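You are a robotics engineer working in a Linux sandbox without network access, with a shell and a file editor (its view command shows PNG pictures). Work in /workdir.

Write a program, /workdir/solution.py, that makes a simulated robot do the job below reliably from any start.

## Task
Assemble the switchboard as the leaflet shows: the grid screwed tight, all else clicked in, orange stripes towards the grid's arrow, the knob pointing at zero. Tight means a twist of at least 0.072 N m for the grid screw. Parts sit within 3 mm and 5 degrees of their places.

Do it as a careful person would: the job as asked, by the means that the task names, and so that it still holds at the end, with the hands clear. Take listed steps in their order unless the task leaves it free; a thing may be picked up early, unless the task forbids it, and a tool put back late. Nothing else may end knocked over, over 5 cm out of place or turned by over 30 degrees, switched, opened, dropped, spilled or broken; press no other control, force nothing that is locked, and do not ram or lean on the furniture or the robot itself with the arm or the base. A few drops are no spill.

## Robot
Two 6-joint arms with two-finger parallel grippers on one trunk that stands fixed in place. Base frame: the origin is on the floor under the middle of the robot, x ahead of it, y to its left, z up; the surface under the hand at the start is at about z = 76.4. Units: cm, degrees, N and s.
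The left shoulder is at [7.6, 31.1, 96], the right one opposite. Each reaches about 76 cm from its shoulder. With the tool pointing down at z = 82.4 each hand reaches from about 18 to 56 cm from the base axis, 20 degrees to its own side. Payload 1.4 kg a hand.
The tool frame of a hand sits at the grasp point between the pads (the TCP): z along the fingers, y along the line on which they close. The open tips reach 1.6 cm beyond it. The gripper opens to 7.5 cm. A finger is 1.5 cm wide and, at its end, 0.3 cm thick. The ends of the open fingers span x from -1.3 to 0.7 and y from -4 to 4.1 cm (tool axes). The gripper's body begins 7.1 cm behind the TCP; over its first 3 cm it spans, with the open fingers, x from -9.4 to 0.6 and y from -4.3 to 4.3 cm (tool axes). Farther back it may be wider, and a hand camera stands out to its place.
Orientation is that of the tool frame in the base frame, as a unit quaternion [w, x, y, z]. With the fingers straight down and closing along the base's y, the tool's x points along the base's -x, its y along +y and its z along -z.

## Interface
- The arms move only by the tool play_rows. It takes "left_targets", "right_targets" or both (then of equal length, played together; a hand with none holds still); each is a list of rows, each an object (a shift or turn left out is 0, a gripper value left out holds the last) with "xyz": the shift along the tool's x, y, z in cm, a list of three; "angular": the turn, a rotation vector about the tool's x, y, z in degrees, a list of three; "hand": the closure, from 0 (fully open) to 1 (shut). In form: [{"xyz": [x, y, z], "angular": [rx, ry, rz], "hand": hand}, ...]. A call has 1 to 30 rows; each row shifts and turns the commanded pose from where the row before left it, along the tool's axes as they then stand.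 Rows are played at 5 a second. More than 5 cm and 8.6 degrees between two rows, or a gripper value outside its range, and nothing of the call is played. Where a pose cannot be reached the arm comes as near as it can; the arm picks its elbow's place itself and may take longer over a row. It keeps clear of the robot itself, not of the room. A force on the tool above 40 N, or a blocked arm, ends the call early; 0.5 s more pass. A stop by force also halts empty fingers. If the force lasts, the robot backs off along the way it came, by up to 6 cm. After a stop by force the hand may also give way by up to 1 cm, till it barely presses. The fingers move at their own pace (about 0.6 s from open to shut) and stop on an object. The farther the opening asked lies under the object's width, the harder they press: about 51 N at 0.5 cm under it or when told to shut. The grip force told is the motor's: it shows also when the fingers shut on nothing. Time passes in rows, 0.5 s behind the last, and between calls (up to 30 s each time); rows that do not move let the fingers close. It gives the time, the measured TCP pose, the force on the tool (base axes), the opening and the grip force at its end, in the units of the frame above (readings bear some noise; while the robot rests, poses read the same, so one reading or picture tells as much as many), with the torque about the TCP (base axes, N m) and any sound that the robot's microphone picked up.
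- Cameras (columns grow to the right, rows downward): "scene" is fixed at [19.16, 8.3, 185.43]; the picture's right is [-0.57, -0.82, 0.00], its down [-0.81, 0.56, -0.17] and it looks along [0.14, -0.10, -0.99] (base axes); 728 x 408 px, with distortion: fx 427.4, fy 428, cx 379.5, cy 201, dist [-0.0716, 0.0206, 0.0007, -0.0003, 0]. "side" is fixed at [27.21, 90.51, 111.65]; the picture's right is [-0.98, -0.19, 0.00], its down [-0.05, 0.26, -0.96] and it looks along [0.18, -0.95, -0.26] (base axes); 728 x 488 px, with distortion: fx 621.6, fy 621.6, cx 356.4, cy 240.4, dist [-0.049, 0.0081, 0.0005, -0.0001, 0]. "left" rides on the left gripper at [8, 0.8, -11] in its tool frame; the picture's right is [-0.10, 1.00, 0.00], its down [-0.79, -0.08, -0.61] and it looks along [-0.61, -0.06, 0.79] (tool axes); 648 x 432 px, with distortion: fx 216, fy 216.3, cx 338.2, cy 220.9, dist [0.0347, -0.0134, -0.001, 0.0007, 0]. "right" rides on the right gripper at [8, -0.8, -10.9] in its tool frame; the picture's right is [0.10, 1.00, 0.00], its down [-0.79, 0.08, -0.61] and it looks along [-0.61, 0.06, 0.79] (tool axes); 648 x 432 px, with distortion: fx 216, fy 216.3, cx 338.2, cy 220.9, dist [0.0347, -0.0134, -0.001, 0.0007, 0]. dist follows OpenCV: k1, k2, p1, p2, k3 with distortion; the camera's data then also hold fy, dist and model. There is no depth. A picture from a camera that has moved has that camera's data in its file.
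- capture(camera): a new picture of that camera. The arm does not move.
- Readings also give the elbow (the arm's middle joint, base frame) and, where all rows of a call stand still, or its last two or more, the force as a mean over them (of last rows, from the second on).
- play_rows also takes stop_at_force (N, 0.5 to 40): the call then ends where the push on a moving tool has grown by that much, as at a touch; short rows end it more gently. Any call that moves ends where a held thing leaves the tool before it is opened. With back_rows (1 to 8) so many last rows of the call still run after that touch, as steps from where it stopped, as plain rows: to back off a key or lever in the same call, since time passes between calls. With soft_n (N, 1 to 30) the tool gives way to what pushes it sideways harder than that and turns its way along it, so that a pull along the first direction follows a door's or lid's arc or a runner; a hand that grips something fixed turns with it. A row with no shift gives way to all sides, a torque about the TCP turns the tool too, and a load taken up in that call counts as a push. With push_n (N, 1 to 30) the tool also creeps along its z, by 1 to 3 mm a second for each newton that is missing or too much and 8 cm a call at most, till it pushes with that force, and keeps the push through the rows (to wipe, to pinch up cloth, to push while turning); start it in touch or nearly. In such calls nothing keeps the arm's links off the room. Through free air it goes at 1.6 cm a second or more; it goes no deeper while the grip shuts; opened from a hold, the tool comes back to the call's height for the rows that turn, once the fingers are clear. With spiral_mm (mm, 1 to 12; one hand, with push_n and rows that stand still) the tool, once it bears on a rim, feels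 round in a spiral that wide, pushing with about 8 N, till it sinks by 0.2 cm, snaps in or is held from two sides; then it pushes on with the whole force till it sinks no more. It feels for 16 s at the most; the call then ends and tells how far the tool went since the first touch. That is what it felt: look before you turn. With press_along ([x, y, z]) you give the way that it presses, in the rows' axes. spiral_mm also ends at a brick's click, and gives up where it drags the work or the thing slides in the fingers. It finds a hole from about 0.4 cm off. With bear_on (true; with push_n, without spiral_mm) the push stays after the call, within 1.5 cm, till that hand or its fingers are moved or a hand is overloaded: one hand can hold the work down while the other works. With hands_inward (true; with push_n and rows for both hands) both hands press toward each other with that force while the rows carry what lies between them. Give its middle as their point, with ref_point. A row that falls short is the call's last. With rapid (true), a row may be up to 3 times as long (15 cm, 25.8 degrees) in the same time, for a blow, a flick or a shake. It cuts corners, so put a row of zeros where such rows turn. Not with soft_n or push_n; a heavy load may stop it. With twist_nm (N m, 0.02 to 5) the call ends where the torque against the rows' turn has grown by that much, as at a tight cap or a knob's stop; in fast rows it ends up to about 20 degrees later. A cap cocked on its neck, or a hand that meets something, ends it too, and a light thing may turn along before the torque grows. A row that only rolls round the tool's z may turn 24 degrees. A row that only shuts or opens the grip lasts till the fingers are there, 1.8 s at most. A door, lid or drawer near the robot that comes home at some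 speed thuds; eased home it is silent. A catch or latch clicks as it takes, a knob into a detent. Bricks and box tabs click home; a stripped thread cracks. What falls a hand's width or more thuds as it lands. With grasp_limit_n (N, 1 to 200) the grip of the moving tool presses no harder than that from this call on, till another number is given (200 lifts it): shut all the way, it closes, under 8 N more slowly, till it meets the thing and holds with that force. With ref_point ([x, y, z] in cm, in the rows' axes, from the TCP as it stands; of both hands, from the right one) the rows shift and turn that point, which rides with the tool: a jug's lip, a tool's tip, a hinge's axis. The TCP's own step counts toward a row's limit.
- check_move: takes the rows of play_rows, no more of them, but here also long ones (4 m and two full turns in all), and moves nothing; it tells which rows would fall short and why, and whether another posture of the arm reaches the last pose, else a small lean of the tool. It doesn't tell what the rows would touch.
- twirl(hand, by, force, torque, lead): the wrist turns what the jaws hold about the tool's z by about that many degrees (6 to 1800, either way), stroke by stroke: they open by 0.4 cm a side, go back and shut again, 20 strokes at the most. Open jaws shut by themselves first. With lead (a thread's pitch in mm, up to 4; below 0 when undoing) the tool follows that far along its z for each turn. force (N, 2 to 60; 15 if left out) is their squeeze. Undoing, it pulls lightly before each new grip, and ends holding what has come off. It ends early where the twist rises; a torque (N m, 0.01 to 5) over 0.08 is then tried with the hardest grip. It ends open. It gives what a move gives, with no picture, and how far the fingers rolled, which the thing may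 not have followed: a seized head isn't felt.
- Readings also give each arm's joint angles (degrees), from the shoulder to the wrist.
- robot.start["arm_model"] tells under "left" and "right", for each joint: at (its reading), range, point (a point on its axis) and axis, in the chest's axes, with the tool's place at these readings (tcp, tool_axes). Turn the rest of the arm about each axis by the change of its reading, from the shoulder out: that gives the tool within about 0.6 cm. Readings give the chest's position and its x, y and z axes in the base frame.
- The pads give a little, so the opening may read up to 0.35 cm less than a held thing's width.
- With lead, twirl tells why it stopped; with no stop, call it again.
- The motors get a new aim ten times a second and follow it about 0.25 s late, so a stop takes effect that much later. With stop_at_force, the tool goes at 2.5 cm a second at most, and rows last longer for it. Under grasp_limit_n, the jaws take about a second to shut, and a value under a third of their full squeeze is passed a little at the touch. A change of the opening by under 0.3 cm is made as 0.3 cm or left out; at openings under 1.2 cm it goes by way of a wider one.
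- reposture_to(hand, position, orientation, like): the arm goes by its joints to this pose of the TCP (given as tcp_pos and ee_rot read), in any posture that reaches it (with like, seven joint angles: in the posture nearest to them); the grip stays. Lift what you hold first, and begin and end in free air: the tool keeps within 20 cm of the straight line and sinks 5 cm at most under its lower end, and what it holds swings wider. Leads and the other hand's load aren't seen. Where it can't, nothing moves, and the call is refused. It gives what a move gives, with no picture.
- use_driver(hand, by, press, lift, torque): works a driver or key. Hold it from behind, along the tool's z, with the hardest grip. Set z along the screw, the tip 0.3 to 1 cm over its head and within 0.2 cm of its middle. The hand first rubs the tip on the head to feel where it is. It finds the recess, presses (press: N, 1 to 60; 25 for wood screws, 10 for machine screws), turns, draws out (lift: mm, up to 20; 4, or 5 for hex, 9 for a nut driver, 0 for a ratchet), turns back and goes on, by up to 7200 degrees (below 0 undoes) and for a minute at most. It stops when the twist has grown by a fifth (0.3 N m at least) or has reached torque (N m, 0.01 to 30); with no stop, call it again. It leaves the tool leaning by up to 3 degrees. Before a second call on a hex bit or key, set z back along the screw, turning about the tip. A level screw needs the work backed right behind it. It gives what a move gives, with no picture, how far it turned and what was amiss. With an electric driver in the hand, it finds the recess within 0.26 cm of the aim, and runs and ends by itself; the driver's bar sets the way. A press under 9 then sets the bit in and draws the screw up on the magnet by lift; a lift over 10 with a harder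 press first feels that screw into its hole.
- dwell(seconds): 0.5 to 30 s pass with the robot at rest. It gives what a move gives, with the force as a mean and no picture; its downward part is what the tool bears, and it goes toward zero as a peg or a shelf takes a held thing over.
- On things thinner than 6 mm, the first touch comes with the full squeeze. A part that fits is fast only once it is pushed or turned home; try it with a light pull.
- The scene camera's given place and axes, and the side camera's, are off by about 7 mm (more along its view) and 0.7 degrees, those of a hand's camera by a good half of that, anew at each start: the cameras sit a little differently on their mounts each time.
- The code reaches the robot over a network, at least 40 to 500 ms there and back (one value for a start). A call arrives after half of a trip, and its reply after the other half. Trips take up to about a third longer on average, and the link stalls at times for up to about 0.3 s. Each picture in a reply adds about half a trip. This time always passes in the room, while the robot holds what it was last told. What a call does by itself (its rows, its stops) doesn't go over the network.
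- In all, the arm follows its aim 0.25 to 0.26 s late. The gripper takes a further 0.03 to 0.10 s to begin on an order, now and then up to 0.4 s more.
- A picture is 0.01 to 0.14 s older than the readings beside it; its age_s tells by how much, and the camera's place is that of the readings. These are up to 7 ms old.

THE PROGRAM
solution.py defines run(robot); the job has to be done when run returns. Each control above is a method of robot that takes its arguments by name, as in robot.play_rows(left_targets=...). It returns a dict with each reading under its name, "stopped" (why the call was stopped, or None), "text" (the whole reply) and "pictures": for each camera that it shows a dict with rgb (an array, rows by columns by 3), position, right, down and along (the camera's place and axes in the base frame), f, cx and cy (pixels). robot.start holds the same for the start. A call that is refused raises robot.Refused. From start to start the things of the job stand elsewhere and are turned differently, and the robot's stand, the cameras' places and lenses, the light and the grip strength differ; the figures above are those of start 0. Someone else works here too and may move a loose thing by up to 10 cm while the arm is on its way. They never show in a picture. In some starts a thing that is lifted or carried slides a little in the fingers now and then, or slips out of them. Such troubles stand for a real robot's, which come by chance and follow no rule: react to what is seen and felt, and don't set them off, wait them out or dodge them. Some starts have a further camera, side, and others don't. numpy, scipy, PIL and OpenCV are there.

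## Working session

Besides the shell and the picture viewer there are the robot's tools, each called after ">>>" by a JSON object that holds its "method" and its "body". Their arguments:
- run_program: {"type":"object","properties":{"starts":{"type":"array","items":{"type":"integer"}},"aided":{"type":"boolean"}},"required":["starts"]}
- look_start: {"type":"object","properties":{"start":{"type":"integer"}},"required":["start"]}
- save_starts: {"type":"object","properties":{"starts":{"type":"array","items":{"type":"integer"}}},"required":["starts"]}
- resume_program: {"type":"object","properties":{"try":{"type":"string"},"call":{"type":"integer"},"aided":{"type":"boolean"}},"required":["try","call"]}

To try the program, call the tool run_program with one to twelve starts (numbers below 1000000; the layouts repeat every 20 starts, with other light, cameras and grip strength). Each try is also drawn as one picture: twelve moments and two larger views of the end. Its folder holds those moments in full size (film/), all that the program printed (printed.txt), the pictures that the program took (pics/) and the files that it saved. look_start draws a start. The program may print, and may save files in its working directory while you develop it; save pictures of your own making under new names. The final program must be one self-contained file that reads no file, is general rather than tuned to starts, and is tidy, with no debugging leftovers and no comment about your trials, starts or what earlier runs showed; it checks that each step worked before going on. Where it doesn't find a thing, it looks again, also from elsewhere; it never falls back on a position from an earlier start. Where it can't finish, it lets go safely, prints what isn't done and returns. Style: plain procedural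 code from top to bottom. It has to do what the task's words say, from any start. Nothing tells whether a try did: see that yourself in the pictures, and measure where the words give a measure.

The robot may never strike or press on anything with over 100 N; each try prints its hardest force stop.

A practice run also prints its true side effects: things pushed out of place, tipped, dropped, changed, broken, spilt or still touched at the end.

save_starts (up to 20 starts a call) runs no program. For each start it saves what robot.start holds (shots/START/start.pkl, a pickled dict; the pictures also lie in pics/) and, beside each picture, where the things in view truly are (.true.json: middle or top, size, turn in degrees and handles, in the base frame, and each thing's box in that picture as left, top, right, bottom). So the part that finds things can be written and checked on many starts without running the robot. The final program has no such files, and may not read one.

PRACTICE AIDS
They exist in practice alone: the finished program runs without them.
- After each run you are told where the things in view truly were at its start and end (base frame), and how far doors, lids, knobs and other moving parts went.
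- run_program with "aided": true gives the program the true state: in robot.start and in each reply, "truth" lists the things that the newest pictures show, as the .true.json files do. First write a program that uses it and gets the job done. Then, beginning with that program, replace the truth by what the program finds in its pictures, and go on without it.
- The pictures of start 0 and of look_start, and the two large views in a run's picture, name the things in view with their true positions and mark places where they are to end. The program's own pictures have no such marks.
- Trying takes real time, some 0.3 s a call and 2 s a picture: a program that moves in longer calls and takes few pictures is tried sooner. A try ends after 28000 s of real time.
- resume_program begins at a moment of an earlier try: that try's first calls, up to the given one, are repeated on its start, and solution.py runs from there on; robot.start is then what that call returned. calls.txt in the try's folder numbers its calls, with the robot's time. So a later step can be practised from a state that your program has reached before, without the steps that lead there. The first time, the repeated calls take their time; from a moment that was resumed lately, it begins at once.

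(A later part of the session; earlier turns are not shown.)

>>> {"method": "run_program", "body": {"starts": [21,23,25,26,28,29,30,31,32,35,36,39], "aided": true}}

```text
start 21: the program ran to its end; ended at 444 s after 217 calls; force stops 0; side effects: none; picture: runs/044_start21/film.png
truly, at the start (base frame, cm): surface box middle [39.5, 7.0, 79.1], turned -90.0 degrees; module grid middle [53.0, 31.5, 78.8], turned -90.0 degrees; grid screw middle [63.3, 3.8, 76.7], turned 156.0 degrees; grid screw middle [58.5, -2.2, 78.1], turned -90.0 degrees; rocker switch module middle [38.0, 22.0, 79.0], turned -90.0 degrees; rocker switch module middle [38.0, 27.8, 79.0], turned -90.0 degrees; rocker switch module middle [38.0, 33.6, 79.0], turned -90.0 degrees; rocker switch module middle [38.0, 39.4, 79.0], turned -90.0 degrees; red indicator module middle [39.6, -28.4, 78.5], turned -123.0 degrees; black fuse module middle [26.7, -20.5, 78.2], turned -180.0 degrees; three-pin module middle [24.6, -12.2, 77.8], turned 7.0 degrees; fan regulator module middle [41.2, -22.0, 79.1], turned -90.0 degrees; regulator knob middle [41.0, -10.5, 78.1], turned -90.0 degrees; face plate middle [53.5, -18.5, 78.7], turned -90.0 degrees; switchboard kit board middle [45.0, 7.0, 77.2], turned -90.0 degrees; cross screwdriver middle [52.5, 6.9, 78.8], turned -90.0 degrees
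truly, at the end (base frame, cm): surface box middle [39.4, 7.2, 79.1], turned -90.0 degrees; module grid middle [39.3, 7.2, 81.1], turned -90.0 degrees; grid screw middle [39.4, -0.6, 81.0], turned 45.0 degrees; grid screw middle [39.3, 15.0, 81.0], turned 62.0 degrees; rocker switch module middle [38.0, 22.0, 79.0], turned -90.0 degrees; rocker switch module middle [38.0, 27.8, 79.0], turned -90.0 degrees; rocker switch module middle [38.0, 33.6, 79.0], turned -90.0 degrees; rocker switch module middle [38.0, 39.4, 79.0], turned -90.0 degrees; red indicator module middle [39.6, -28.4, 78.5], turned -123.0 degrees; black fuse module middle [26.6, -20.5, 78.2], turned -180.0 degrees; three-pin module middle [24.6, -12.2, 77.8], turned 7.0 degrees; fan regulator module middle [41.2, -22.0, 79.1], turned -90.0 degrees; regulator knob middle [41.2, -10.4, 78.1], turned -92.0 degrees; face plate middle [53.5, -18.5, 78.7], turned -90.0 degrees; yellow t-shirt middle [32.6, -57.8, 77.5], its own corners (two of the hem, then the upper outer ends) [[43.6, -55.0, 77.7], [43.5, -62.5, 77.2], [35.6, -64.4, 77.3], [35.6, -51.4, 77.5]], the middle of its top edge [43.8, -57.3, 77.3], 29% lying open; right tool box catch middle [58.8, -57.7, 89.6], turned to 0.0 degrees (shut 0.0, open 100.0)
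truly, parts that move: right tool box catch turns from 0 (shut) to 100 (open) degrees: 0 at the start, 0 to 0 on the way, 0 at the end

start 23: the program ran to its end; ended at 294 s after 172 calls; force stops 0; side effects: none; picture: runs/044_start23/film.png
truly, at the start (base frame, cm): surface box middle [39.5, 2.0, 79.1], turned -90.0 degrees; module grid middle [53.0, 26.5, 78.8], turned -90.0 degrees; grid screw middle [58.5, -2.8, 78.1], turned -90.0 degrees; grid screw middle [62.7, -11.0, 77.2], turned -62.0 degrees; rocker switch module middle [38.0, 17.0, 79.0], turned -90.0 degrees; rocker switch module middle [38.0, 22.8, 79.0], turned -90.0 degrees; rocker switch module middle [38.0, 28.6, 79.0], turned -90.0 degrees; rocker switch module middle [38.0, 34.4, 79.0], turned -90.0 degrees; red indicator module middle [26.5, -14.4, 78.2], turned 180.0 degrees; black fuse module middle [31.3, -21.6, 78.5], turned 144.0 degrees; three-pin module middle [32.6, -29.6, 78.7], turned -84.0 degrees; fan regulator module middle [39.5, -25.4, 79.1], turned -95.0 degrees; regulator knob middle [39.8, -18.9, 78.1], turned -14.0 degrees; face plate middle [53.5, -23.5, 78.7], turned -90.0 degrees; switchboard kit board middle [45.0, 2.0, 77.2], turned -90.0 degrees; cross screwdriver middle [52.5, 2.0, 78.8], turned -90.0 degrees
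truly, at the end (base frame, cm): surface box middle [39.3, 2.3, 79.1], turned -90.0 degrees; module grid middle [39.2, 2.4, 81.1], turned -90.0 degrees; grid screw middle [39.3, 10.1, 81.0], turned 59.0 degrees; grid screw middle [40.1, -5.8, 81.2], turned -67.0 degrees; rocker switch module middle [38.0, 17.0, 79.0], turned -90.0 degrees; rocker switch module middle [38.0, 22.8, 79.0], turned -90.0 degrees; rocker switch module middle [38.0, 28.6, 79.0], turned -90.0 degrees; rocker switch module middle [38.0, 34.4, 79.0], turned -90.0 degrees; red indicator module middle [26.5, -14.4, 78.2], turned 180.0 degrees; black fuse module middle [31.3, -21.6, 78.5], turned 144.0 degrees; three-pin module middle [32.6, -29.6, 78.7], turned -84.0 degrees; fan regulator module middle [39.5, -25.4, 79.1], turned -95.0 degrees; regulator knob middle [39.8, -18.9, 78.1], turned -14.0 degrees; face plate middle [53.5, -23.5, 78.7], turned -90.0 degrees; yellow t-shirt middle [32.7, -62.7, 77.5], its own corners (two of the hem, then the upper outer ends) [[43.6, -60.0, 77.7], [43.5, -67.5, 77.2], [35.6, -69.4, 77.3], [35.6, -56.4, 77.5]], the middle of its top edge [43.8, -62.3, 77.3], 29% lying open; right tool box catch middle [58.8, -62.7, 89.6], turned to 0.0 degrees (shut 0.0, open 100.0)
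truly, parts that move: right tool box catch turns from 0 (shut) to 100 (open) degrees: 0 at the start, 0 to 0 on the way, 0 at the end

start 25: the program ran to its end; ended at 352 s after 227 calls; force stops 0; side effects: none; picture: runs/044_start25/film.png
truly, at the start (base frame, cm): surface box middle [39.5, -13.0, 79.1], turned -90.0 degrees; module grid middle [53.0, 11.5, 78.8], turned -90.0 degrees; grid screw middle [58.7, -14.8, 77.6], turned -9.0 degrees; grid screw middle [58.5, -22.2, 78.1], turned -90.0 degrees; rocker switch module middle [38.0, 2.0, 79.0], turned -90.0 degrees; rocker switch module middle [38.0, 7.8, 79.0], turned -90.0 degrees; rocker switch module middle [38.0, 13.6, 79.0], turned -90.0 degrees; rocker switch module middle [38.0, 19.4, 79.0], turned -90.0 degrees; red indicator module middle [25.9, -28.2, 78.0], turned 166.0 degrees; black fuse module middle [26.1, -43.2, 77.6], turned 167.0 degrees; three-pin module middle [33.5, -42.0, 78.7], turned -90.0 degrees; fan regulator module middle [41.2, -42.0, 79.1], turned -90.0 degrees; regulator knob middle [41.8, -27.3, 78.1], turned 20.0 degrees; face plate middle [53.5, -38.5, 78.7], turned -90.0 degrees; switchboard kit board middle [45.0, -13.0, 77.2], turned -90.0 degrees; cross screwdriver middle [52.5, -13.0, 78.8], turned -90.0 degrees
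truly, at the end (base frame, cm): surface box middle [40.0, -12.8, 79.1], turned -90.0 degrees; module grid middle [40.1, -12.9, 81.1], turned -90.0 degrees; grid screw middle [40.0, -5.1, 81.0], turned 164.0 degrees; grid screw middle [40.0, -20.6, 81.0], turned -90.0 degrees; rocker switch module middle [38.0, 2.0, 79.0], turned -90.0 degrees; rocker switch module middle [38.0, 7.8, 79.0], turned -90.0 degrees; rocker switch module middle [38.0, 13.6, 79.0], turned -90.0 degrees; rocker switch module middle [38.0, 19.4, 79.0], turned -90.0 degrees; red indicator module middle [26.1, -28.4, 77.6], turned 170.0 degrees; black fuse module middle [26.1, -43.2, 77.6], turned 167.0 degrees; three-pin module middle [33.5, -42.0, 78.7], turned -90.0 degrees; fan regulator module middle [36.2, -16.8, 81.4], turned -90.0 degrees; regulator knob middle [36.2, -16.8, 83.2], turned -90.0 degrees; face plate middle [53.5, -38.5, 78.7], turned -90.0 degrees; switchboard kit board middle [45.0, -13.0, 77.2], turned -90.0 degrees; cross screwdriver middle [52.5, -13.0, 78.8], turned -89.0 degrees

start 26: the program ran to its end; ended at 564 s after 288 calls; force stops 0; side effects: none; picture: runs/044_start26/film.png
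truly, at the start (base frame, cm): surface box middle [39.5, 2.0, 79.1], turned -90.0 degrees; module grid middle [53.0, 26.5, 78.8], turned -90.0 degrees; grid screw middle [63.1, -5.7, 77.2], turned -33.0 degrees; rocker switch module middle [38.0, 17.0, 79.0], turned -90.0 degrees; rocker switch module middle [38.0, 22.8, 79.0], turned -90.0 degrees; rocker switch module middle [38.0, 28.6, 79.0], turned -90.0 degrees; rocker switch module middle [38.0, 34.4, 79.0], turned -90.0 degrees; red indicator module middle [26.0, -27.2, 78.1], turned 170.0 degrees; black fuse module middle [24.0, -14.4, 77.6], turned -113.0 degrees; three-pin module middle [33.5, -27.0, 78.7], turned -90.0 degrees; fan regulator module middle [40.3, -29.1, 79.1], turned 69.0 degrees; regulator knob middle [36.6, -12.5, 78.1], turned 26.0 degrees; face plate middle [53.5, -23.5, 78.7], turned -90.0 degrees; switchboard kit board middle [45.0, 2.0, 77.2], turned -90.0 degrees; cross screwdriver middle [52.5, 1.9, 78.8], turned -90.0 degrees
truly, at the end (base frame, cm): surface box middle [39.0, 1.7, 79.1], turned -90.0 degrees; module grid middle [38.9, 1.7, 81.1], turned -90.0 degrees; grid screw middle [38.8, 9.8, 81.2], turned -81.0 degrees; grid screw middle [39.0, -6.1, 81.0], turned -68.0 degrees; rocker switch module middle [38.0, 17.0, 79.0], turned -90.0 degrees; rocker switch module middle [38.0, 22.8, 79.0], turned -90.0 degrees; rocker switch module middle [38.0, 28.6, 79.0], turned -90.0 degrees; rocker switch module middle [38.0, 34.4, 79.0], turned -90.0 degrees; red indicator module middle [26.0, -27.2, 78.1], turned 170.0 degrees; black fuse module middle [24.0, -14.4, 77.6], turned -113.0 degrees; three-pin module middle [33.5, -27.0, 78.7], turned -90.0 degrees; fan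 regulator module middle [40.3, -29.1, 79.1], turned 69.0 degrees; regulator knob middle [36.6, -12.5, 78.1], turned 26.0 degrees; face plate middle [53.5, -23.5, 78.7], turned -90.0 degrees; yellow t-shirt middle [32.6, -62.8, 77.5], its own corners (two of the hem, then the upper outer ends) [[43.6, -60.0, 77.7], [43.5, -67.5, 77.2], [35.6, -69.4, 77.3], [35.6, -56.4, 77.5]], the middle of its top edge [43.8, -62.3, 77.3], 29% lying open; switchboard kit board middle [44.9, 2.0, 77.2], turned -90.0 degrees
truly, parts that move: right tool box catch turns from 0 (shut) to 100 (open) degrees: 0 at the start, 0 to 0 on the way, 0 at the end

start 28: the program ran to its end; ended at 311 s after 199 calls; force stops 0; side effects: none; picture: runs/044_start28/film.png
truly, at the start (base frame, cm): surface box middle [39.5, -13.0, 79.1], turned -90.0 degrees; module grid middle [53.0, 11.5, 78.8], turned -90.0 degrees; grid screw middle [63.0, -14.7, 77.2], turned -21.0 degrees; grid screw middle [63.8, -21.9, 77.1], turned 79.0 degrees; rocker switch module middle [38.0, 2.0, 79.0], turned -90.0 degrees; rocker switch module middle [38.0, 7.8, 79.0], turned -90.0 degrees; rocker switch module middle [38.0, 13.6, 79.0], turned -90.0 degrees; rocker switch module middle [38.0, 19.4, 79.0], turned -90.0 degrees; red indicator module middle [34.0, -33.6, 78.5], turned 139.0 degrees; black fuse module middle [34.1, -43.8, 78.5], turned -16.0 degrees; three-pin module middle [25.7, -40.1, 78.3], turned -59.0 degrees; fan regulator module middle [41.2, -42.0, 79.1], turned -90.0 degrees; regulator knob middle [40.1, -32.8, 78.1], turned 34.0 degrees; face plate middle [53.5, -38.5, 78.7], turned -90.0 degrees; switchboard kit board middle [45.0, -13.0, 77.2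], turned -90.0 degrees; cross screwdriver middle [52.5, -13.1, 78.8], turned -90.0 degrees
truly, at the end (base frame, cm): surface box middle [39.5, -12.5, 79.1], turned -90.0 degrees; module grid middle [39.5, -12.5, 81.1], turned -90.0 degrees; grid screw middle [39.5, -4.7, 81.0], turned 138.0 degrees; grid screw middle [39.2, -20.5, 81.1], turned 151.0 degrees; rocker switch module middle [38.0, 2.0, 79.0], turned -90.0 degrees; rocker switch module middle [38.0, 7.8, 79.0], turned -90.0 degrees; rocker switch module middle [38.0, 13.6, 79.0], turned -90.0 degrees; rocker switch module middle [38.0, 19.4, 79.0], turned -90.0 degrees; red indicator module middle [34.0, -33.6, 78.5], turned 139.0 degrees; black fuse module middle [34.1, -43.8, 78.5], turned -16.0 degrees; three-pin module middle [25.7, -40.1, 78.3], turned -59.0 degrees; fan regulator module middle [41.2, -42.0, 79.1], turned -90.0 degrees; regulator knob middle [40.1, -32.8, 78.1], turned 34.0 degrees; face plate middle [53.5, -38.5, 78.7], turned -90.0 degrees; switchboard kit board middle [45.0, -13.0, 77.2], turned -90.0 degrees; cross screwdriver middle [52.0, -13.0, 78.8], turned -95.0 degrees

start 29: the program ran to its end; ended at 327 s after 176 calls; force stops 0; side effects: none; picture: runs/044_start29/film.png
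truly, at the start (base frame, cm): surface box middle [44.5, 2.0, 79.1], turned -90.0 degrees; module grid middle [58.0, 26.5, 78.8], turned -90.0 degrees; grid screw middle [67.3, -4.6, 77.2], turned -45.0 degrees; grid screw middle [63.5, -7.2, 78.1], turned -90.0 degrees; rocker switch module middle [43.0, 17.0, 79.0], turned -90.0 degrees; rocker switch module middle [43.0, 22.8, 79.0], turned -90.0 degrees; rocker switch module middle [43.0, 28.6, 79.0], turned -90.0 degrees; rocker switch module middle [43.0, 34.4, 79.0], turned -90.0 degrees; red indicator module middle [37.1, -23.6, 78.5], turned 84.0 degrees; black fuse module middle [31.2, -29.7, 78.2], turned -180.0 degrees; three-pin module middle [30.0, -20.2, 77.8], turned -80.0 degrees; fan regulator module middle [45.6, -24.6, 79.1], turned 81.0 degrees; regulator knob middle [39.8, -13.9, 78.1], turned -154.0 degrees; face plate middle [58.5, -23.5, 78.7], turned -90.0 degrees; yellow t-shirt middle [37.6, -62.8, 77.5], its own corners (two of the hem, then the upper outer ends) [[48.6, -60.0, 77.7], [48.5, -67.5, 77.2], [40.6, -69.4, 77.3], [40.6, -56.4, 77.5]], the middle of its top edge [48.8, -62.3, 77.3], 29% lying open; switchboard kit board middle [50.0, 2.0, 77.2], turned -90.0 degrees
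truly, at the end (base frame, cm): surface box middle [45.0, 2.1, 79.1], turned -89.0 degrees; module grid middle [44.9, 2.2, 81.1], turned -89.0 degrees; grid screw middle [44.9, 9.9, 81.0], turned -170.0 degrees; grid screw middle [45.1, -5.7, 81.0], turned -74.0 degrees; rocker switch module middle [43.0, 17.0, 79.0], turned -90.0 degrees; rocker switch module middle [43.0, 22.8, 79.0], turned -90.0 degrees; rocker switch module middle [43.0, 28.6, 79.0], turned -90.0 degrees; rocker switch module middle [43.0, 34.4, 79.0], turned -90.0 degrees; red indicator module middle [37.1, -23.6, 78.5], turned 84.0 degrees; black fuse module middle [31.2, -29.7, 78.2], turned -180.0 degrees; three-pin module middle [30.0, -20.2, 77.8], turned -80.0 degrees; fan regulator module middle [45.6, -24.6, 79.1], turned 81.0 degrees; regulator knob middle [39.8, -13.9, 78.1], turned -154.0 degrees; face plate middle [58.5, -23.5, 78.7], turned -90.0 degrees; yellow t-shirt middle [37.6, -62.8, 77.5], its own corners (two of the hem, then the upper outer ends) [[48.6, -60.0, 77.7], [48.5, -67.5, 77.2], [40.6, -69.4, 77.3], [40.6, -56.4, 77.5]], the middle of its top edge [48.8, -62.3, 77.3], 29% lying open
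truly, parts that move: right tool box catch turns from 0 (shut) to 100 (open) degrees: 0 at the start, 0 to 0 on the way, 0 at the end

start 30: the program ran to its end; ended at 352 s after 202 calls; force stops 0; side effects: none; picture: runs/044_start30/film.png
truly, at the start (base frame, cm): surface box middle [39.5, -13.0, 79.1], turned -90.0 degrees; module grid middle [53.0, 11.5, 78.8], turned -90.0 degrees; grid screw middle [63.7, -19.5, 77.1], turned -1.0 degrees; rocker switch module middle [38.0, 2.0, 79.0], turned -90.0 degrees; rocker switch module middle [38.0, 7.8, 79.0], turned -90.0 degrees; rocker switch module middle [38.0, 13.6, 79.0], turned -90.0 degrees; rocker switch module middle [38.0, 19.4, 79.0], turned -90.0 degrees; red indicator module middle [29.8, -26.9, 78.5], turned 171.0 degrees; black fuse module middle [29.4, -35.1, 78.5], turned -56.0 degrees; three-pin module middle [32.6, -43.9, 78.7], turned -104.0 degrees; fan regulator module middle [41.2, -45.8, 79.1], turned -74.0 degrees; regulator knob middle [41.0, -30.5, 78.1], turned -90.0 degrees; face plate middle [53.5, -38.5, 78.7], turned -90.0 degrees; switchboard kit board middle [45.0, -13.0, 77.2], turned -90.0 degrees; cross screwdriver middle [52.5, -13.1, 78.8], turned -90.0 degrees
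truly, at the end (base frame, cm): surface box middle [39.2, -13.2, 79.1], turned -90.0 degrees; module grid middle [39.3, -13.1, 81.1], turned -90.0 degrees; grid screw middle [39.1, -21.0, 81.0], turned 151.0 degrees; grid screw middle [39.3, -5.4, 81.0], turned 72.0 degrees; rocker switch module middle [38.0, 2.0, 79.0], turned -90.0 degrees; rocker switch module middle [45.3, 11.2, 79.0], turned -90.0 degrees; rocker switch module middle [38.0, 13.6, 79.0], turned -90.0 degrees; rocker switch module middle [38.0, 19.4, 79.0], turned -90.0 degrees; red indicator module middle [29.8, -26.9, 78.5], turned 171.0 degrees; black fuse module middle [29.4, -35.1, 78.5], turned -56.0 degrees; three-pin module middle [32.6, -43.9, 78.7], turned -104.0 degrees; fan regulator module middle [41.2, -45.8, 79.1], turned -74.0 degrees; regulator knob middle [41.0, -30.5, 78.1], turned -90.0 degrees; face plate middle [53.5, -38.5, 78.7], turned -90.0 degrees; switchboard kit board middle [45.0, -13.0, 77.2], turned -90.0 degrees; cross screwdriver middle [52.5, -13.0, 78.8], turned -89.0 degrees

start 31: the program ran to its end; ended at 437 s after 247 calls; force stops 0; side effects: none; picture: runs/044_start31/film.png
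truly, at the start (base frame, cm): surface box middle [34.5, 7.0, 79.1], turned -90.0 degrees; module grid middle [48.0, 31.5, 78.8], turned -90.0 degrees; grid screw middle [53.5, 2.2, 78.1], turned -90.0 degrees; grid screw middle [55.9, 0.8, 77.6], turned 121.0 degrees; rocker switch module middle [33.0, 22.0, 79.0], turned -90.0 degrees; rocker switch module middle [33.0, 27.8, 79.0], turned -90.0 degrees; rocker switch module middle [33.0, 33.6, 79.0], turned -90.0 degrees; rocker switch module middle [33.0, 39.4, 79.0], turned -90.0 degrees; red indicator module middle [21.7, -27.6, 78.2], turned 180.0 degrees; black fuse module middle [32.7, -28.8, 78.5], turned 108.0 degrees; three-pin module middle [23.9, -14.6, 78.7], turned -9.0 degrees; fan regulator module middle [36.2, -22.0, 79.1], turned -90.0 degrees; regulator knob middle [33.2, -12.3, 78.1], turned -70.0 degrees; face plate middle [48.5, -18.5, 78.7], turned -90.0 degrees; switchboard kit board middle [40.0, 7.0, 77.2], turned -90.0 degrees; cross screwdriver middle [47.5, 6.9, 78.8], turned -90.0 degrees
truly, at the end (base frame, cm): surface box middle [34.6, 7.1, 79.1], turned -90.0 degrees; module grid middle [34.7, 7.0, 81.1], turned -90.0 degrees; grid screw middle [34.6, 14.9, 81.0], turned -59.0 degrees; grid screw middle [34.9, -0.6, 81.0], turned -176.0 degrees; rocker switch module middle [33.0, 22.0, 79.0], turned -90.0 degrees; rocker switch module middle [33.0, 27.8, 79.0], turned -90.0 degrees; rocker switch module middle [33.0, 33.6, 79.0], turned -90.0 degrees; rocker switch module middle [33.0, 39.4, 79.0], turned -90.0 degrees; red indicator module middle [21.7, -27.6, 78.2], turned 180.0 degrees; black fuse module middle [32.7, -28.8, 78.5], turned 108.0 degrees; three-pin module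 middle [23.9, -14.6, 78.7], turned -9.0 degrees; fan regulator module middle [30.8, 3.1, 81.4], turned -90.0 degrees; regulator knob middle [30.8, 3.1, 83.2], turned -90.0 degrees; face plate middle [48.5, -18.5, 78.7], turned -90.0 degrees; yellow t-shirt middle [27.6, -57.8, 77.5], its own corners (two of the hem, then the upper outer ends) [[38.6, -55.0, 77.7], [38.5, -62.5, 77.2], [30.6, -64.4, 77.3], [30.6, -51.4, 77.5]], the middle of its top edge [38.8, -57.3, 77.3], 29% lying open; right tool box catch middle [53.8, -57.7, 89.6], turned to 0.0 degrees (shut 0.0, open 100.0)
truly, parts that move: right tool box catch turns from 0 (shut) to 100 (open) degrees: 0 at the start, 0 to 0 on the way, 0 at the end

start 32: the program ran to its end; ended at 424 s after 260 calls; force stops 0; side effects: none; picture: runs/044_start32/film.png
truly, at the start (base frame, cm): surface box middle [39.8, -4.6, 79.1], turned -90.0 degrees; module grid middle [53.3, 19.9, 78.8], turned -90.0 degrees; grid screw middle [61.5, -6.1, 77.7], turned 161.0 degrees; grid screw middle [58.8, -13.8, 78.1], turned -90.0 degrees; rocker switch module middle [38.3, 10.4, 79.0], turned -90.0 degrees; rocker switch module middle [38.3, 16.2, 79.0], turned -90.0 degrees; rocker switch module middle [38.3, 22.0, 79.0], turned -90.0 degrees; rocker switch module middle [38.4, 27.8, 79.0], turned -90.0 degrees; red indicator module middle [24.8, -25.5, 77.6], turned 77.0 degrees; black fuse module middle [24.3, -38.8, 77.6], turned -152.0 degrees; three-pin module middle [33.6, -35.7, 78.7], turned 40.0 degrees; fan regulator module middle [36.0, -25.7, 79.1], turned 134.0 degrees; regulator knob middle [42.5, -24.7, 78.1], turned 25.0 degrees; face plate middle [53.7, -30.1, 78.7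], turned -90.0 degrees; switchboard kit board middle [45.3, -4.6, 77.2], turned -90.0 degrees; cross screwdriver middle [52.8, -4.7, 78.8], turned -90.0 degrees
truly, at the end (base frame, cm): surface box middle [39.9, -4.6, 79.1], turned -90.0 degrees; module grid middle [40.0, -4.7, 81.1], turned -90.0 degrees; grid screw middle [39.6, 3.0, 81.1], turned -90.0 degrees; grid screw middle [39.9, -12.4, 81.0], turned -105.0 degrees; rocker switch module middle [38.3, 10.4, 79.0], turned -90.0 degrees; rocker switch module middle [38.3, 16.2, 79.0], turned -90.0 degrees; rocker switch module middle [38.3, 22.0, 79.0], turned -90.0 degrees; rocker switch module middle [38.4, 27.8, 79.0], turned -90.0 degrees; red indicator module middle [24.8, -25.5, 77.6], turned 77.0 degrees; black fuse module middle [24.3, -38.8, 77.6], turned -152.0 degrees; three-pin module middle [33.6, -35.7, 78.7], turned 40.0 degrees; fan regulator module middle [36.1, -8.6, 81.4], turned -90.0 degrees; regulator knob middle [36.1, -8.6, 83.2], turned -89.0 degrees; face plate middle [53.7, -30.1, 78.7], turned -90.0 degrees; yellow t-shirt middle [32.6, -72.8, 77.5], its own corners (two of the hem, then the upper outer ends) [[43.6, -70.0, 77.7], [43.5, -77.5, 77.2], [35.6, -79.4, 77.3], [35.5, -66.4, 77.5]], the middle of its top edge [43.8, -72.3, 77.3], 29% lying open; switchboard kit board middle [45.3, -4.6, 77.2], turned -90.0 degrees

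start 35: the program ran to its end; ended at 422 s after 237 calls; force stops 0; side effects: none; picture: runs/044_start35/film.png
truly, at the start (base frame, cm): surface box middle [49.5, -13.0, 79.1], turned -90.0 degrees; module grid middle [63.0, 11.5, 78.8], turned -90.0 degrees; grid screw middle [71.7, -17.4, 77.6], turned 55.0 degrees; grid screw middle [67.9, -26.5, 77.6], turned -89.0 degrees; rocker switch module middle [48.0, 2.0, 79.0], turned -90.0 degrees; rocker switch module middle [48.0, 7.8, 79.0], turned -90.0 degrees; rocker switch module middle [48.0, 13.6, 79.0], turned -90.0 degrees; rocker switch module middle [48.0, 19.4, 79.0], turned -90.0 degrees; red indicator module middle [38.7, -43.7, 78.5], turned 179.0 degrees; black fuse module middle [49.9, -37.2, 78.5], turned 76.0 degrees; three-pin module middle [34.8, -33.0, 77.8], turned 2.0 degrees; fan regulator module middle [50.6, -45.1, 79.1], turned 78.0 degrees; regulator knob middle [51.2, -28.4, 78.1], turned -115.0 degrees; face plate middle [63.5, -38.5, 78.7], turned -90.0 degrees; switchboard kit board middle [55.0, -13.0, 77.2], turned -90.0 degrees; cross screwdriver middle [62.5, -13.1, 78.8], turned -90.0 degrees
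truly, at the end (base frame, cm): surface box middle [49.5, -13.3, 79.1], turned -90.0 degrees; module grid middle [49.4, -13.4, 81.1], turned -90.0 degrees; grid screw middle [72.6, -16.0, 76.7], turned -125.0 degrees; grid screw middle [49.5, -5.5, 81.0], turned 57.0 degrees; rocker switch module middle [48.0, 2.0, 79.0], turned -90.0 degrees; rocker switch module middle [48.0, 7.8, 79.0], turned -90.0 degrees; rocker switch module middle [48.0, 13.6, 79.0], turned -90.0 degrees; rocker switch module middle [48.0, 19.4, 79.0], turned -90.0 degrees; red indicator module middle [38.7, -43.7, 78.5], turned 179.0 degrees; black fuse module middle [49.9, -37.2, 78.5], turned 76.0 degrees; three-pin module middle [34.8, -33.0, 77.8], turned 2.0 degrees; fan regulator module middle [50.6, -45.1, 79.1], turned 78.0 degrees; regulator knob middle [51.2, -28.4, 78.1], turned -115.0 degrees; face plate middle [63.5, -38.5, 78.7], turned -90.0 degrees; switchboard kit board middle [55.0, -13.0, 77.2], turned -90.0 degrees

start 36: the program ran to its end; ended at 423 s after 267 calls; force stops 0; side effects: none; picture: runs/044_start36/film.png
truly, at the start (base frame, cm): surface box middle [33.0, -11.7, 79.1], turned -87.0 degrees; module grid middle [45.1, 13.5, 78.8], turned -87.0 degrees; grid screw middle [55.8, -21.6, 77.6], turned 64.0 degrees; grid screw middle [52.2, -24.1, 77.6], turned -132.0 degrees; rocker switch module middle [30.6, 3.1, 79.0], turned -87.0 degrees; rocker switch module middle [30.3, 8.9, 79.0], turned -87.0 degrees; rocker switch module middle [30.0, 14.7, 79.0], turned -87.0 degrees; rocker switch module middle [29.7, 20.5, 79.0], turned -87.0 degrees; red indicator module middle [20.7, -32.5, 78.1], turned -158.0 degrees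; black fuse module middle [31.1, -28.0, 78.5], turned -1.0 degrees; three-pin module middle [24.1, -42.8, 78.7], turned 54.0 degrees; fan regulator module middle [36.3, -40.6, 79.1], turned -87.0 degrees; regulator knob middle [35.0, -33.8, 78.1], turned 3.0 degrees; face plate middle [48.4, -36.4, 78.7], turned -87.0 degrees; switchboard kit board middle [38.5, -11.4, 77.2], turned -87.0 degrees; cross screwdriver middle [46.0, -11.1, 78.8], turned -86.0 degrees
truly, at the end (base frame, cm): surface box middle [32.7, -11.6, 79.1], turned -87.0 degrees; module grid middle [32.6, -11.6, 81.1], turned -87.0 degrees; grid screw middle [32.3, -3.9, 81.0], turned 33.0 degrees; grid screw middle [33.1, -19.2, 81.0], turned -28.0 degrees; rocker switch module middle [30.6, 3.2, 79.0], turned -87.0 degrees; rocker switch module middle [30.3, 8.9, 79.0], turned -87.0 degrees; rocker switch module middle [30.0, 14.7, 79.0], turned -87.0 degrees; rocker switch module middle [29.7, 20.5, 79.0], turned -87.0 degrees; red indicator module middle [20.6, -32.5, 78.1], turned -158.0 degrees; black fuse module middle [31.1, -28.0, 78.5], turned -1.0 degrees; three-pin module middle [24.1, -42.8, 78.7], turned 54.0 degrees; fan regulator module middle [36.3, -40.6, 79.1], turned -87.0 degrees; regulator knob middle [35.0, -33.8, 78.1], turned 3.0 degrees; face plate middle [48.4, -36.4, 78.7], turned -87.0 degrees; switchboard kit board middle [38.5, -11.4, 77.2], turned -87.0 degrees; cross screwdriver middle [46.0, -11.0, 78.8], turned -86.0 degrees

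start 39: the program ran to its end; ended at 366 s after 235 calls; force stops 0; side effects: none; picture: runs/044_start39/film.png
truly, at the start (base frame, cm): surface box middle [33.2, 7.7, 79.1], turned -88.0 degrees; module grid middle [46.0, 32.6, 78.8], turned -88.0 degrees; grid screw middle [56.4, 3.6, 77.2], turned 74.0 degrees; grid screw middle [57.7, -1.9, 76.7], turned -49.0 degrees; rocker switch module middle [31.3, 22.7, 79.0], turned -88.0 degrees; rocker switch module middle [31.1, 28.5, 79.0], turned -88.0 degrees; rocker switch module middle [31.0, 34.3, 79.0], turned -88.0 degrees; rocker switch module middle [30.8, 40.1, 79.0], turned -88.0 degrees; red indicator module middle [19.1, -22.4, 77.9], turned 172.0 degrees; black fuse module middle [34.8, -18.4, 78.5], turned 40.0 degrees; three-pin module middle [30.8, -28.3, 78.7], turned -16.0 degrees; fan regulator module middle [34.6, -10.4, 79.1], turned 24.0 degrees; regulator knob middle [26.5, -6.5, 78.1], turned 44.0 degrees; face plate middle [47.9, -17.4, 78.7], turned -88.0 degrees; switchboard kit board middle [38.7, 7.9, 77.2], turned -88.0 degrees; cross screwdriver middle [46.2, 8.0, 78.8], turned -88.0 degrees
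truly, at the end (base frame, cm): surface box middle [32.9, 7.1, 79.1], turned -89.0 degrees; module grid middle [32.8, 7.1, 81.1], turned -89.0 degrees; grid screw middle [32.7, 14.9, 81.0], turned -104.0 degrees; grid screw middle [33.0, -0.5, 81.0], turned -31.0 degrees; rocker switch module middle [31.3, 22.7, 79.0], turned -88.0 degrees; rocker switch module middle [31.1, 28.5, 79.0], turned -88.0 degrees; rocker switch module middle [31.0, 34.3, 79.0], turned -88.0 degrees; rocker switch module middle [30.8, 40.1, 79.0], turned -88.0 degrees; red indicator module middle [19.1, -22.4, 77.9], turned 172.0 degrees; black fuse module middle [34.8, -18.4, 78.5], turned 40.0 degrees; three-pin module middle [30.8, -28.3, 78.7], turned -16.0 degrees; fan regulator module middle [34.6, -10.4, 79.1], turned 24.0 degrees; regulator knob middle [26.5, -6.5, 78.1], turned 44.0 degrees; face plate middle [47.9, -17.4, 78.7], turned -88.0 degrees; yellow t-shirt middle [27.6, -57.8, 77.5], its own corners (two of the hem, then the upper outer ends) [[38.6, -55.0, 77.7], [38.5, -62.5, 77.2], [30.6, -64.4, 77.3], [30.6, -51.4, 77.5]], the middle of its top edge [38.8, -57.3, 77.3], 29% lying open; switchboard kit board middle [38.7, 7.9, 77.2], turned -88.0 degrees
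truly, parts that move: right tool box catch turns from 0 (shut) to 100 (open) degrees: 0 at the start, 0 to 0 on the way, 0 at the end
```

```bash
cd /workdir; ls runs | tail -13; ./scr 044
```

```text
043_start39
044_start21
044_start23
044_start25
044_start26
044_start28
044_start29
044_start30
044_start31
044_start32
044_start35
044_start36
044_start39
== 21: PH-t24-h24-0.15 p0.73 LUT p-0.10 p:0.5,0 r:0.5,0 =>True | Ps-t46-h28-0.52 DROP seekT Ps-t0-h76-0.52 Ps-t0-h76-0.52 PH-t41-h36-0.52 takeX inspX seekT PH-t47-h28-0.4 p0.67 LUT p0.19 p:0.7,2 r:0.5,0 =>True | 
== 23: PH-t24-h24-0.52 p0.80 LUT p0.07 p:0.5,0 r:0.5,0 =>True | Ps-t44-h136-0.4 PH-t49-h28-0.4 p0.70 LUT p0.12 p:0.7,2 r:0.7,78 =>True | 
== 25: PH-t44-h32-0.52 p0.86 LUT p0.13 p:0.5,1 r:0.5,0 =>True | PH-t20-h20-0.1 p0.66 LUT p0.16 p:0.5,0 r:0.5,0 =>True | 
== 26: Ps-t38-h40-0.4 Ps-t38-h40-0.4 takeX Ps-t36-h112-0.52 Ps-t36-h112-0.52 Ps-t36-h112-0.52 Ps-t44-h136--0.3 takeX seekT Ps-t19-h60-0.4 PH-t49-h28-0.4 p0.68 LUF PH-t46-h28-0.4 p0.62 LUT p0.32 p:0.8,3 p0.26 r:0.4,31 =>True | Ps-t39-h140-0.4 PH-t46-h24-0.4 p0.86 LUT p0.08 p:0.5,1 r:0.5,0 =>True | 
== 28: Ps-t39-h140-0.15 PH-t48-h28-0.52 p0.81 LUT p-0.04 p:0.5,0 r:0.5,0 =>True | Ps-t36-h76-0.52 PH-t47-h32-0.52 p0.45 LUT p0.37 p:0.9,4 p0.28 r:0.6,59 =>True | 
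== 29: Ps-t49-h12-0.52 PH-t47-h32-0.52 p0.83 LUT p0.07 p:0.5,1 r:0.5,0 =>True | PH-t36-h36-0.1 p0.78 LUT p0.13 p:0.5,0 r:0.5,0 =>True | 
== 30: Ps-t16-h72-0.52 PH-t47-h32-0.52 p0.49 LUT p0.36 p:0.8,2 p0.28 r:0.5,0 =>True | Ps-t35-h72-0.52 PH-t44-h32-0.52 p0.62 LUT p0.70 p0.69 p0.39 p:0.8,3 p0.08 r:0.5,0 =>True | 
== 31: PH-t20-h20-0.1 p0.78 LUT p0.22 p:0.7,2 r:0.5,0 =>True | Ps-t30-h108-0.4 takeX Ps-t28-h48-0.4 PH-t49-h28-0.4 p0.67 LUT p0.39 p:0.8,1 p0.31 r:0.4,33 =>True | 
== 32: Ps-t33-h112-0.52 takeX Ps-t47-h124-0.52 PH-t48-h28-0.4 p0.63 LUT p0.35 p:0.8,2 p0.28 r:0.7,55 =>True | PH-t20-h20-0.1 p0.66 LUT p-0.03 p:0.6,2 r:0.5,0 =>True | 
== 35: Ps-t44-h120-0.52 takeX Ps-t34-h44-0.52 Ps-t4-h84-0.15 PH-t50-h28-0.52 p0.64 LUT p0.20 p:0.7,2 r:0.5,0 =>True | Ps-t50-h128-0.52 takeX seekT plan NONE plan NONE plan NONE plan NONE plan NONE plan NONE plan NONE plan NONE plan NONE plan NONE plan NONE plan NONE =>False | 
== 36: Ps-t4-h80-0.4 Ps-t9-h68-0.4 PH-t47-h32-0.52 p0.69 LUT p0.22 p:0.7,2 r:0.5,0 =>True | Ps-t10-h88-0.15 Ps-t7-h76-0.15 PH-t47-h32-0.52 takeX inspX seekT Ps-t13-h64-0.4 PH-t40-h36-0.52 p0.67 LUT p0.22 p:0.7,1 p0.10 r:0.5,30 =>True | 
== 39: Ps-t37-h140-0.4 PH-t43-h36-0.52 p0.68 LUT p0.25 p:0.8,3 p0.23 r:0.5,0 =>True | Ps-t31-h48-0.4 PH-t47-h28-0.4 p0.63 LUT p0.35 p:0.8,5 p0.30 r:0.5,42 =>True | 
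```

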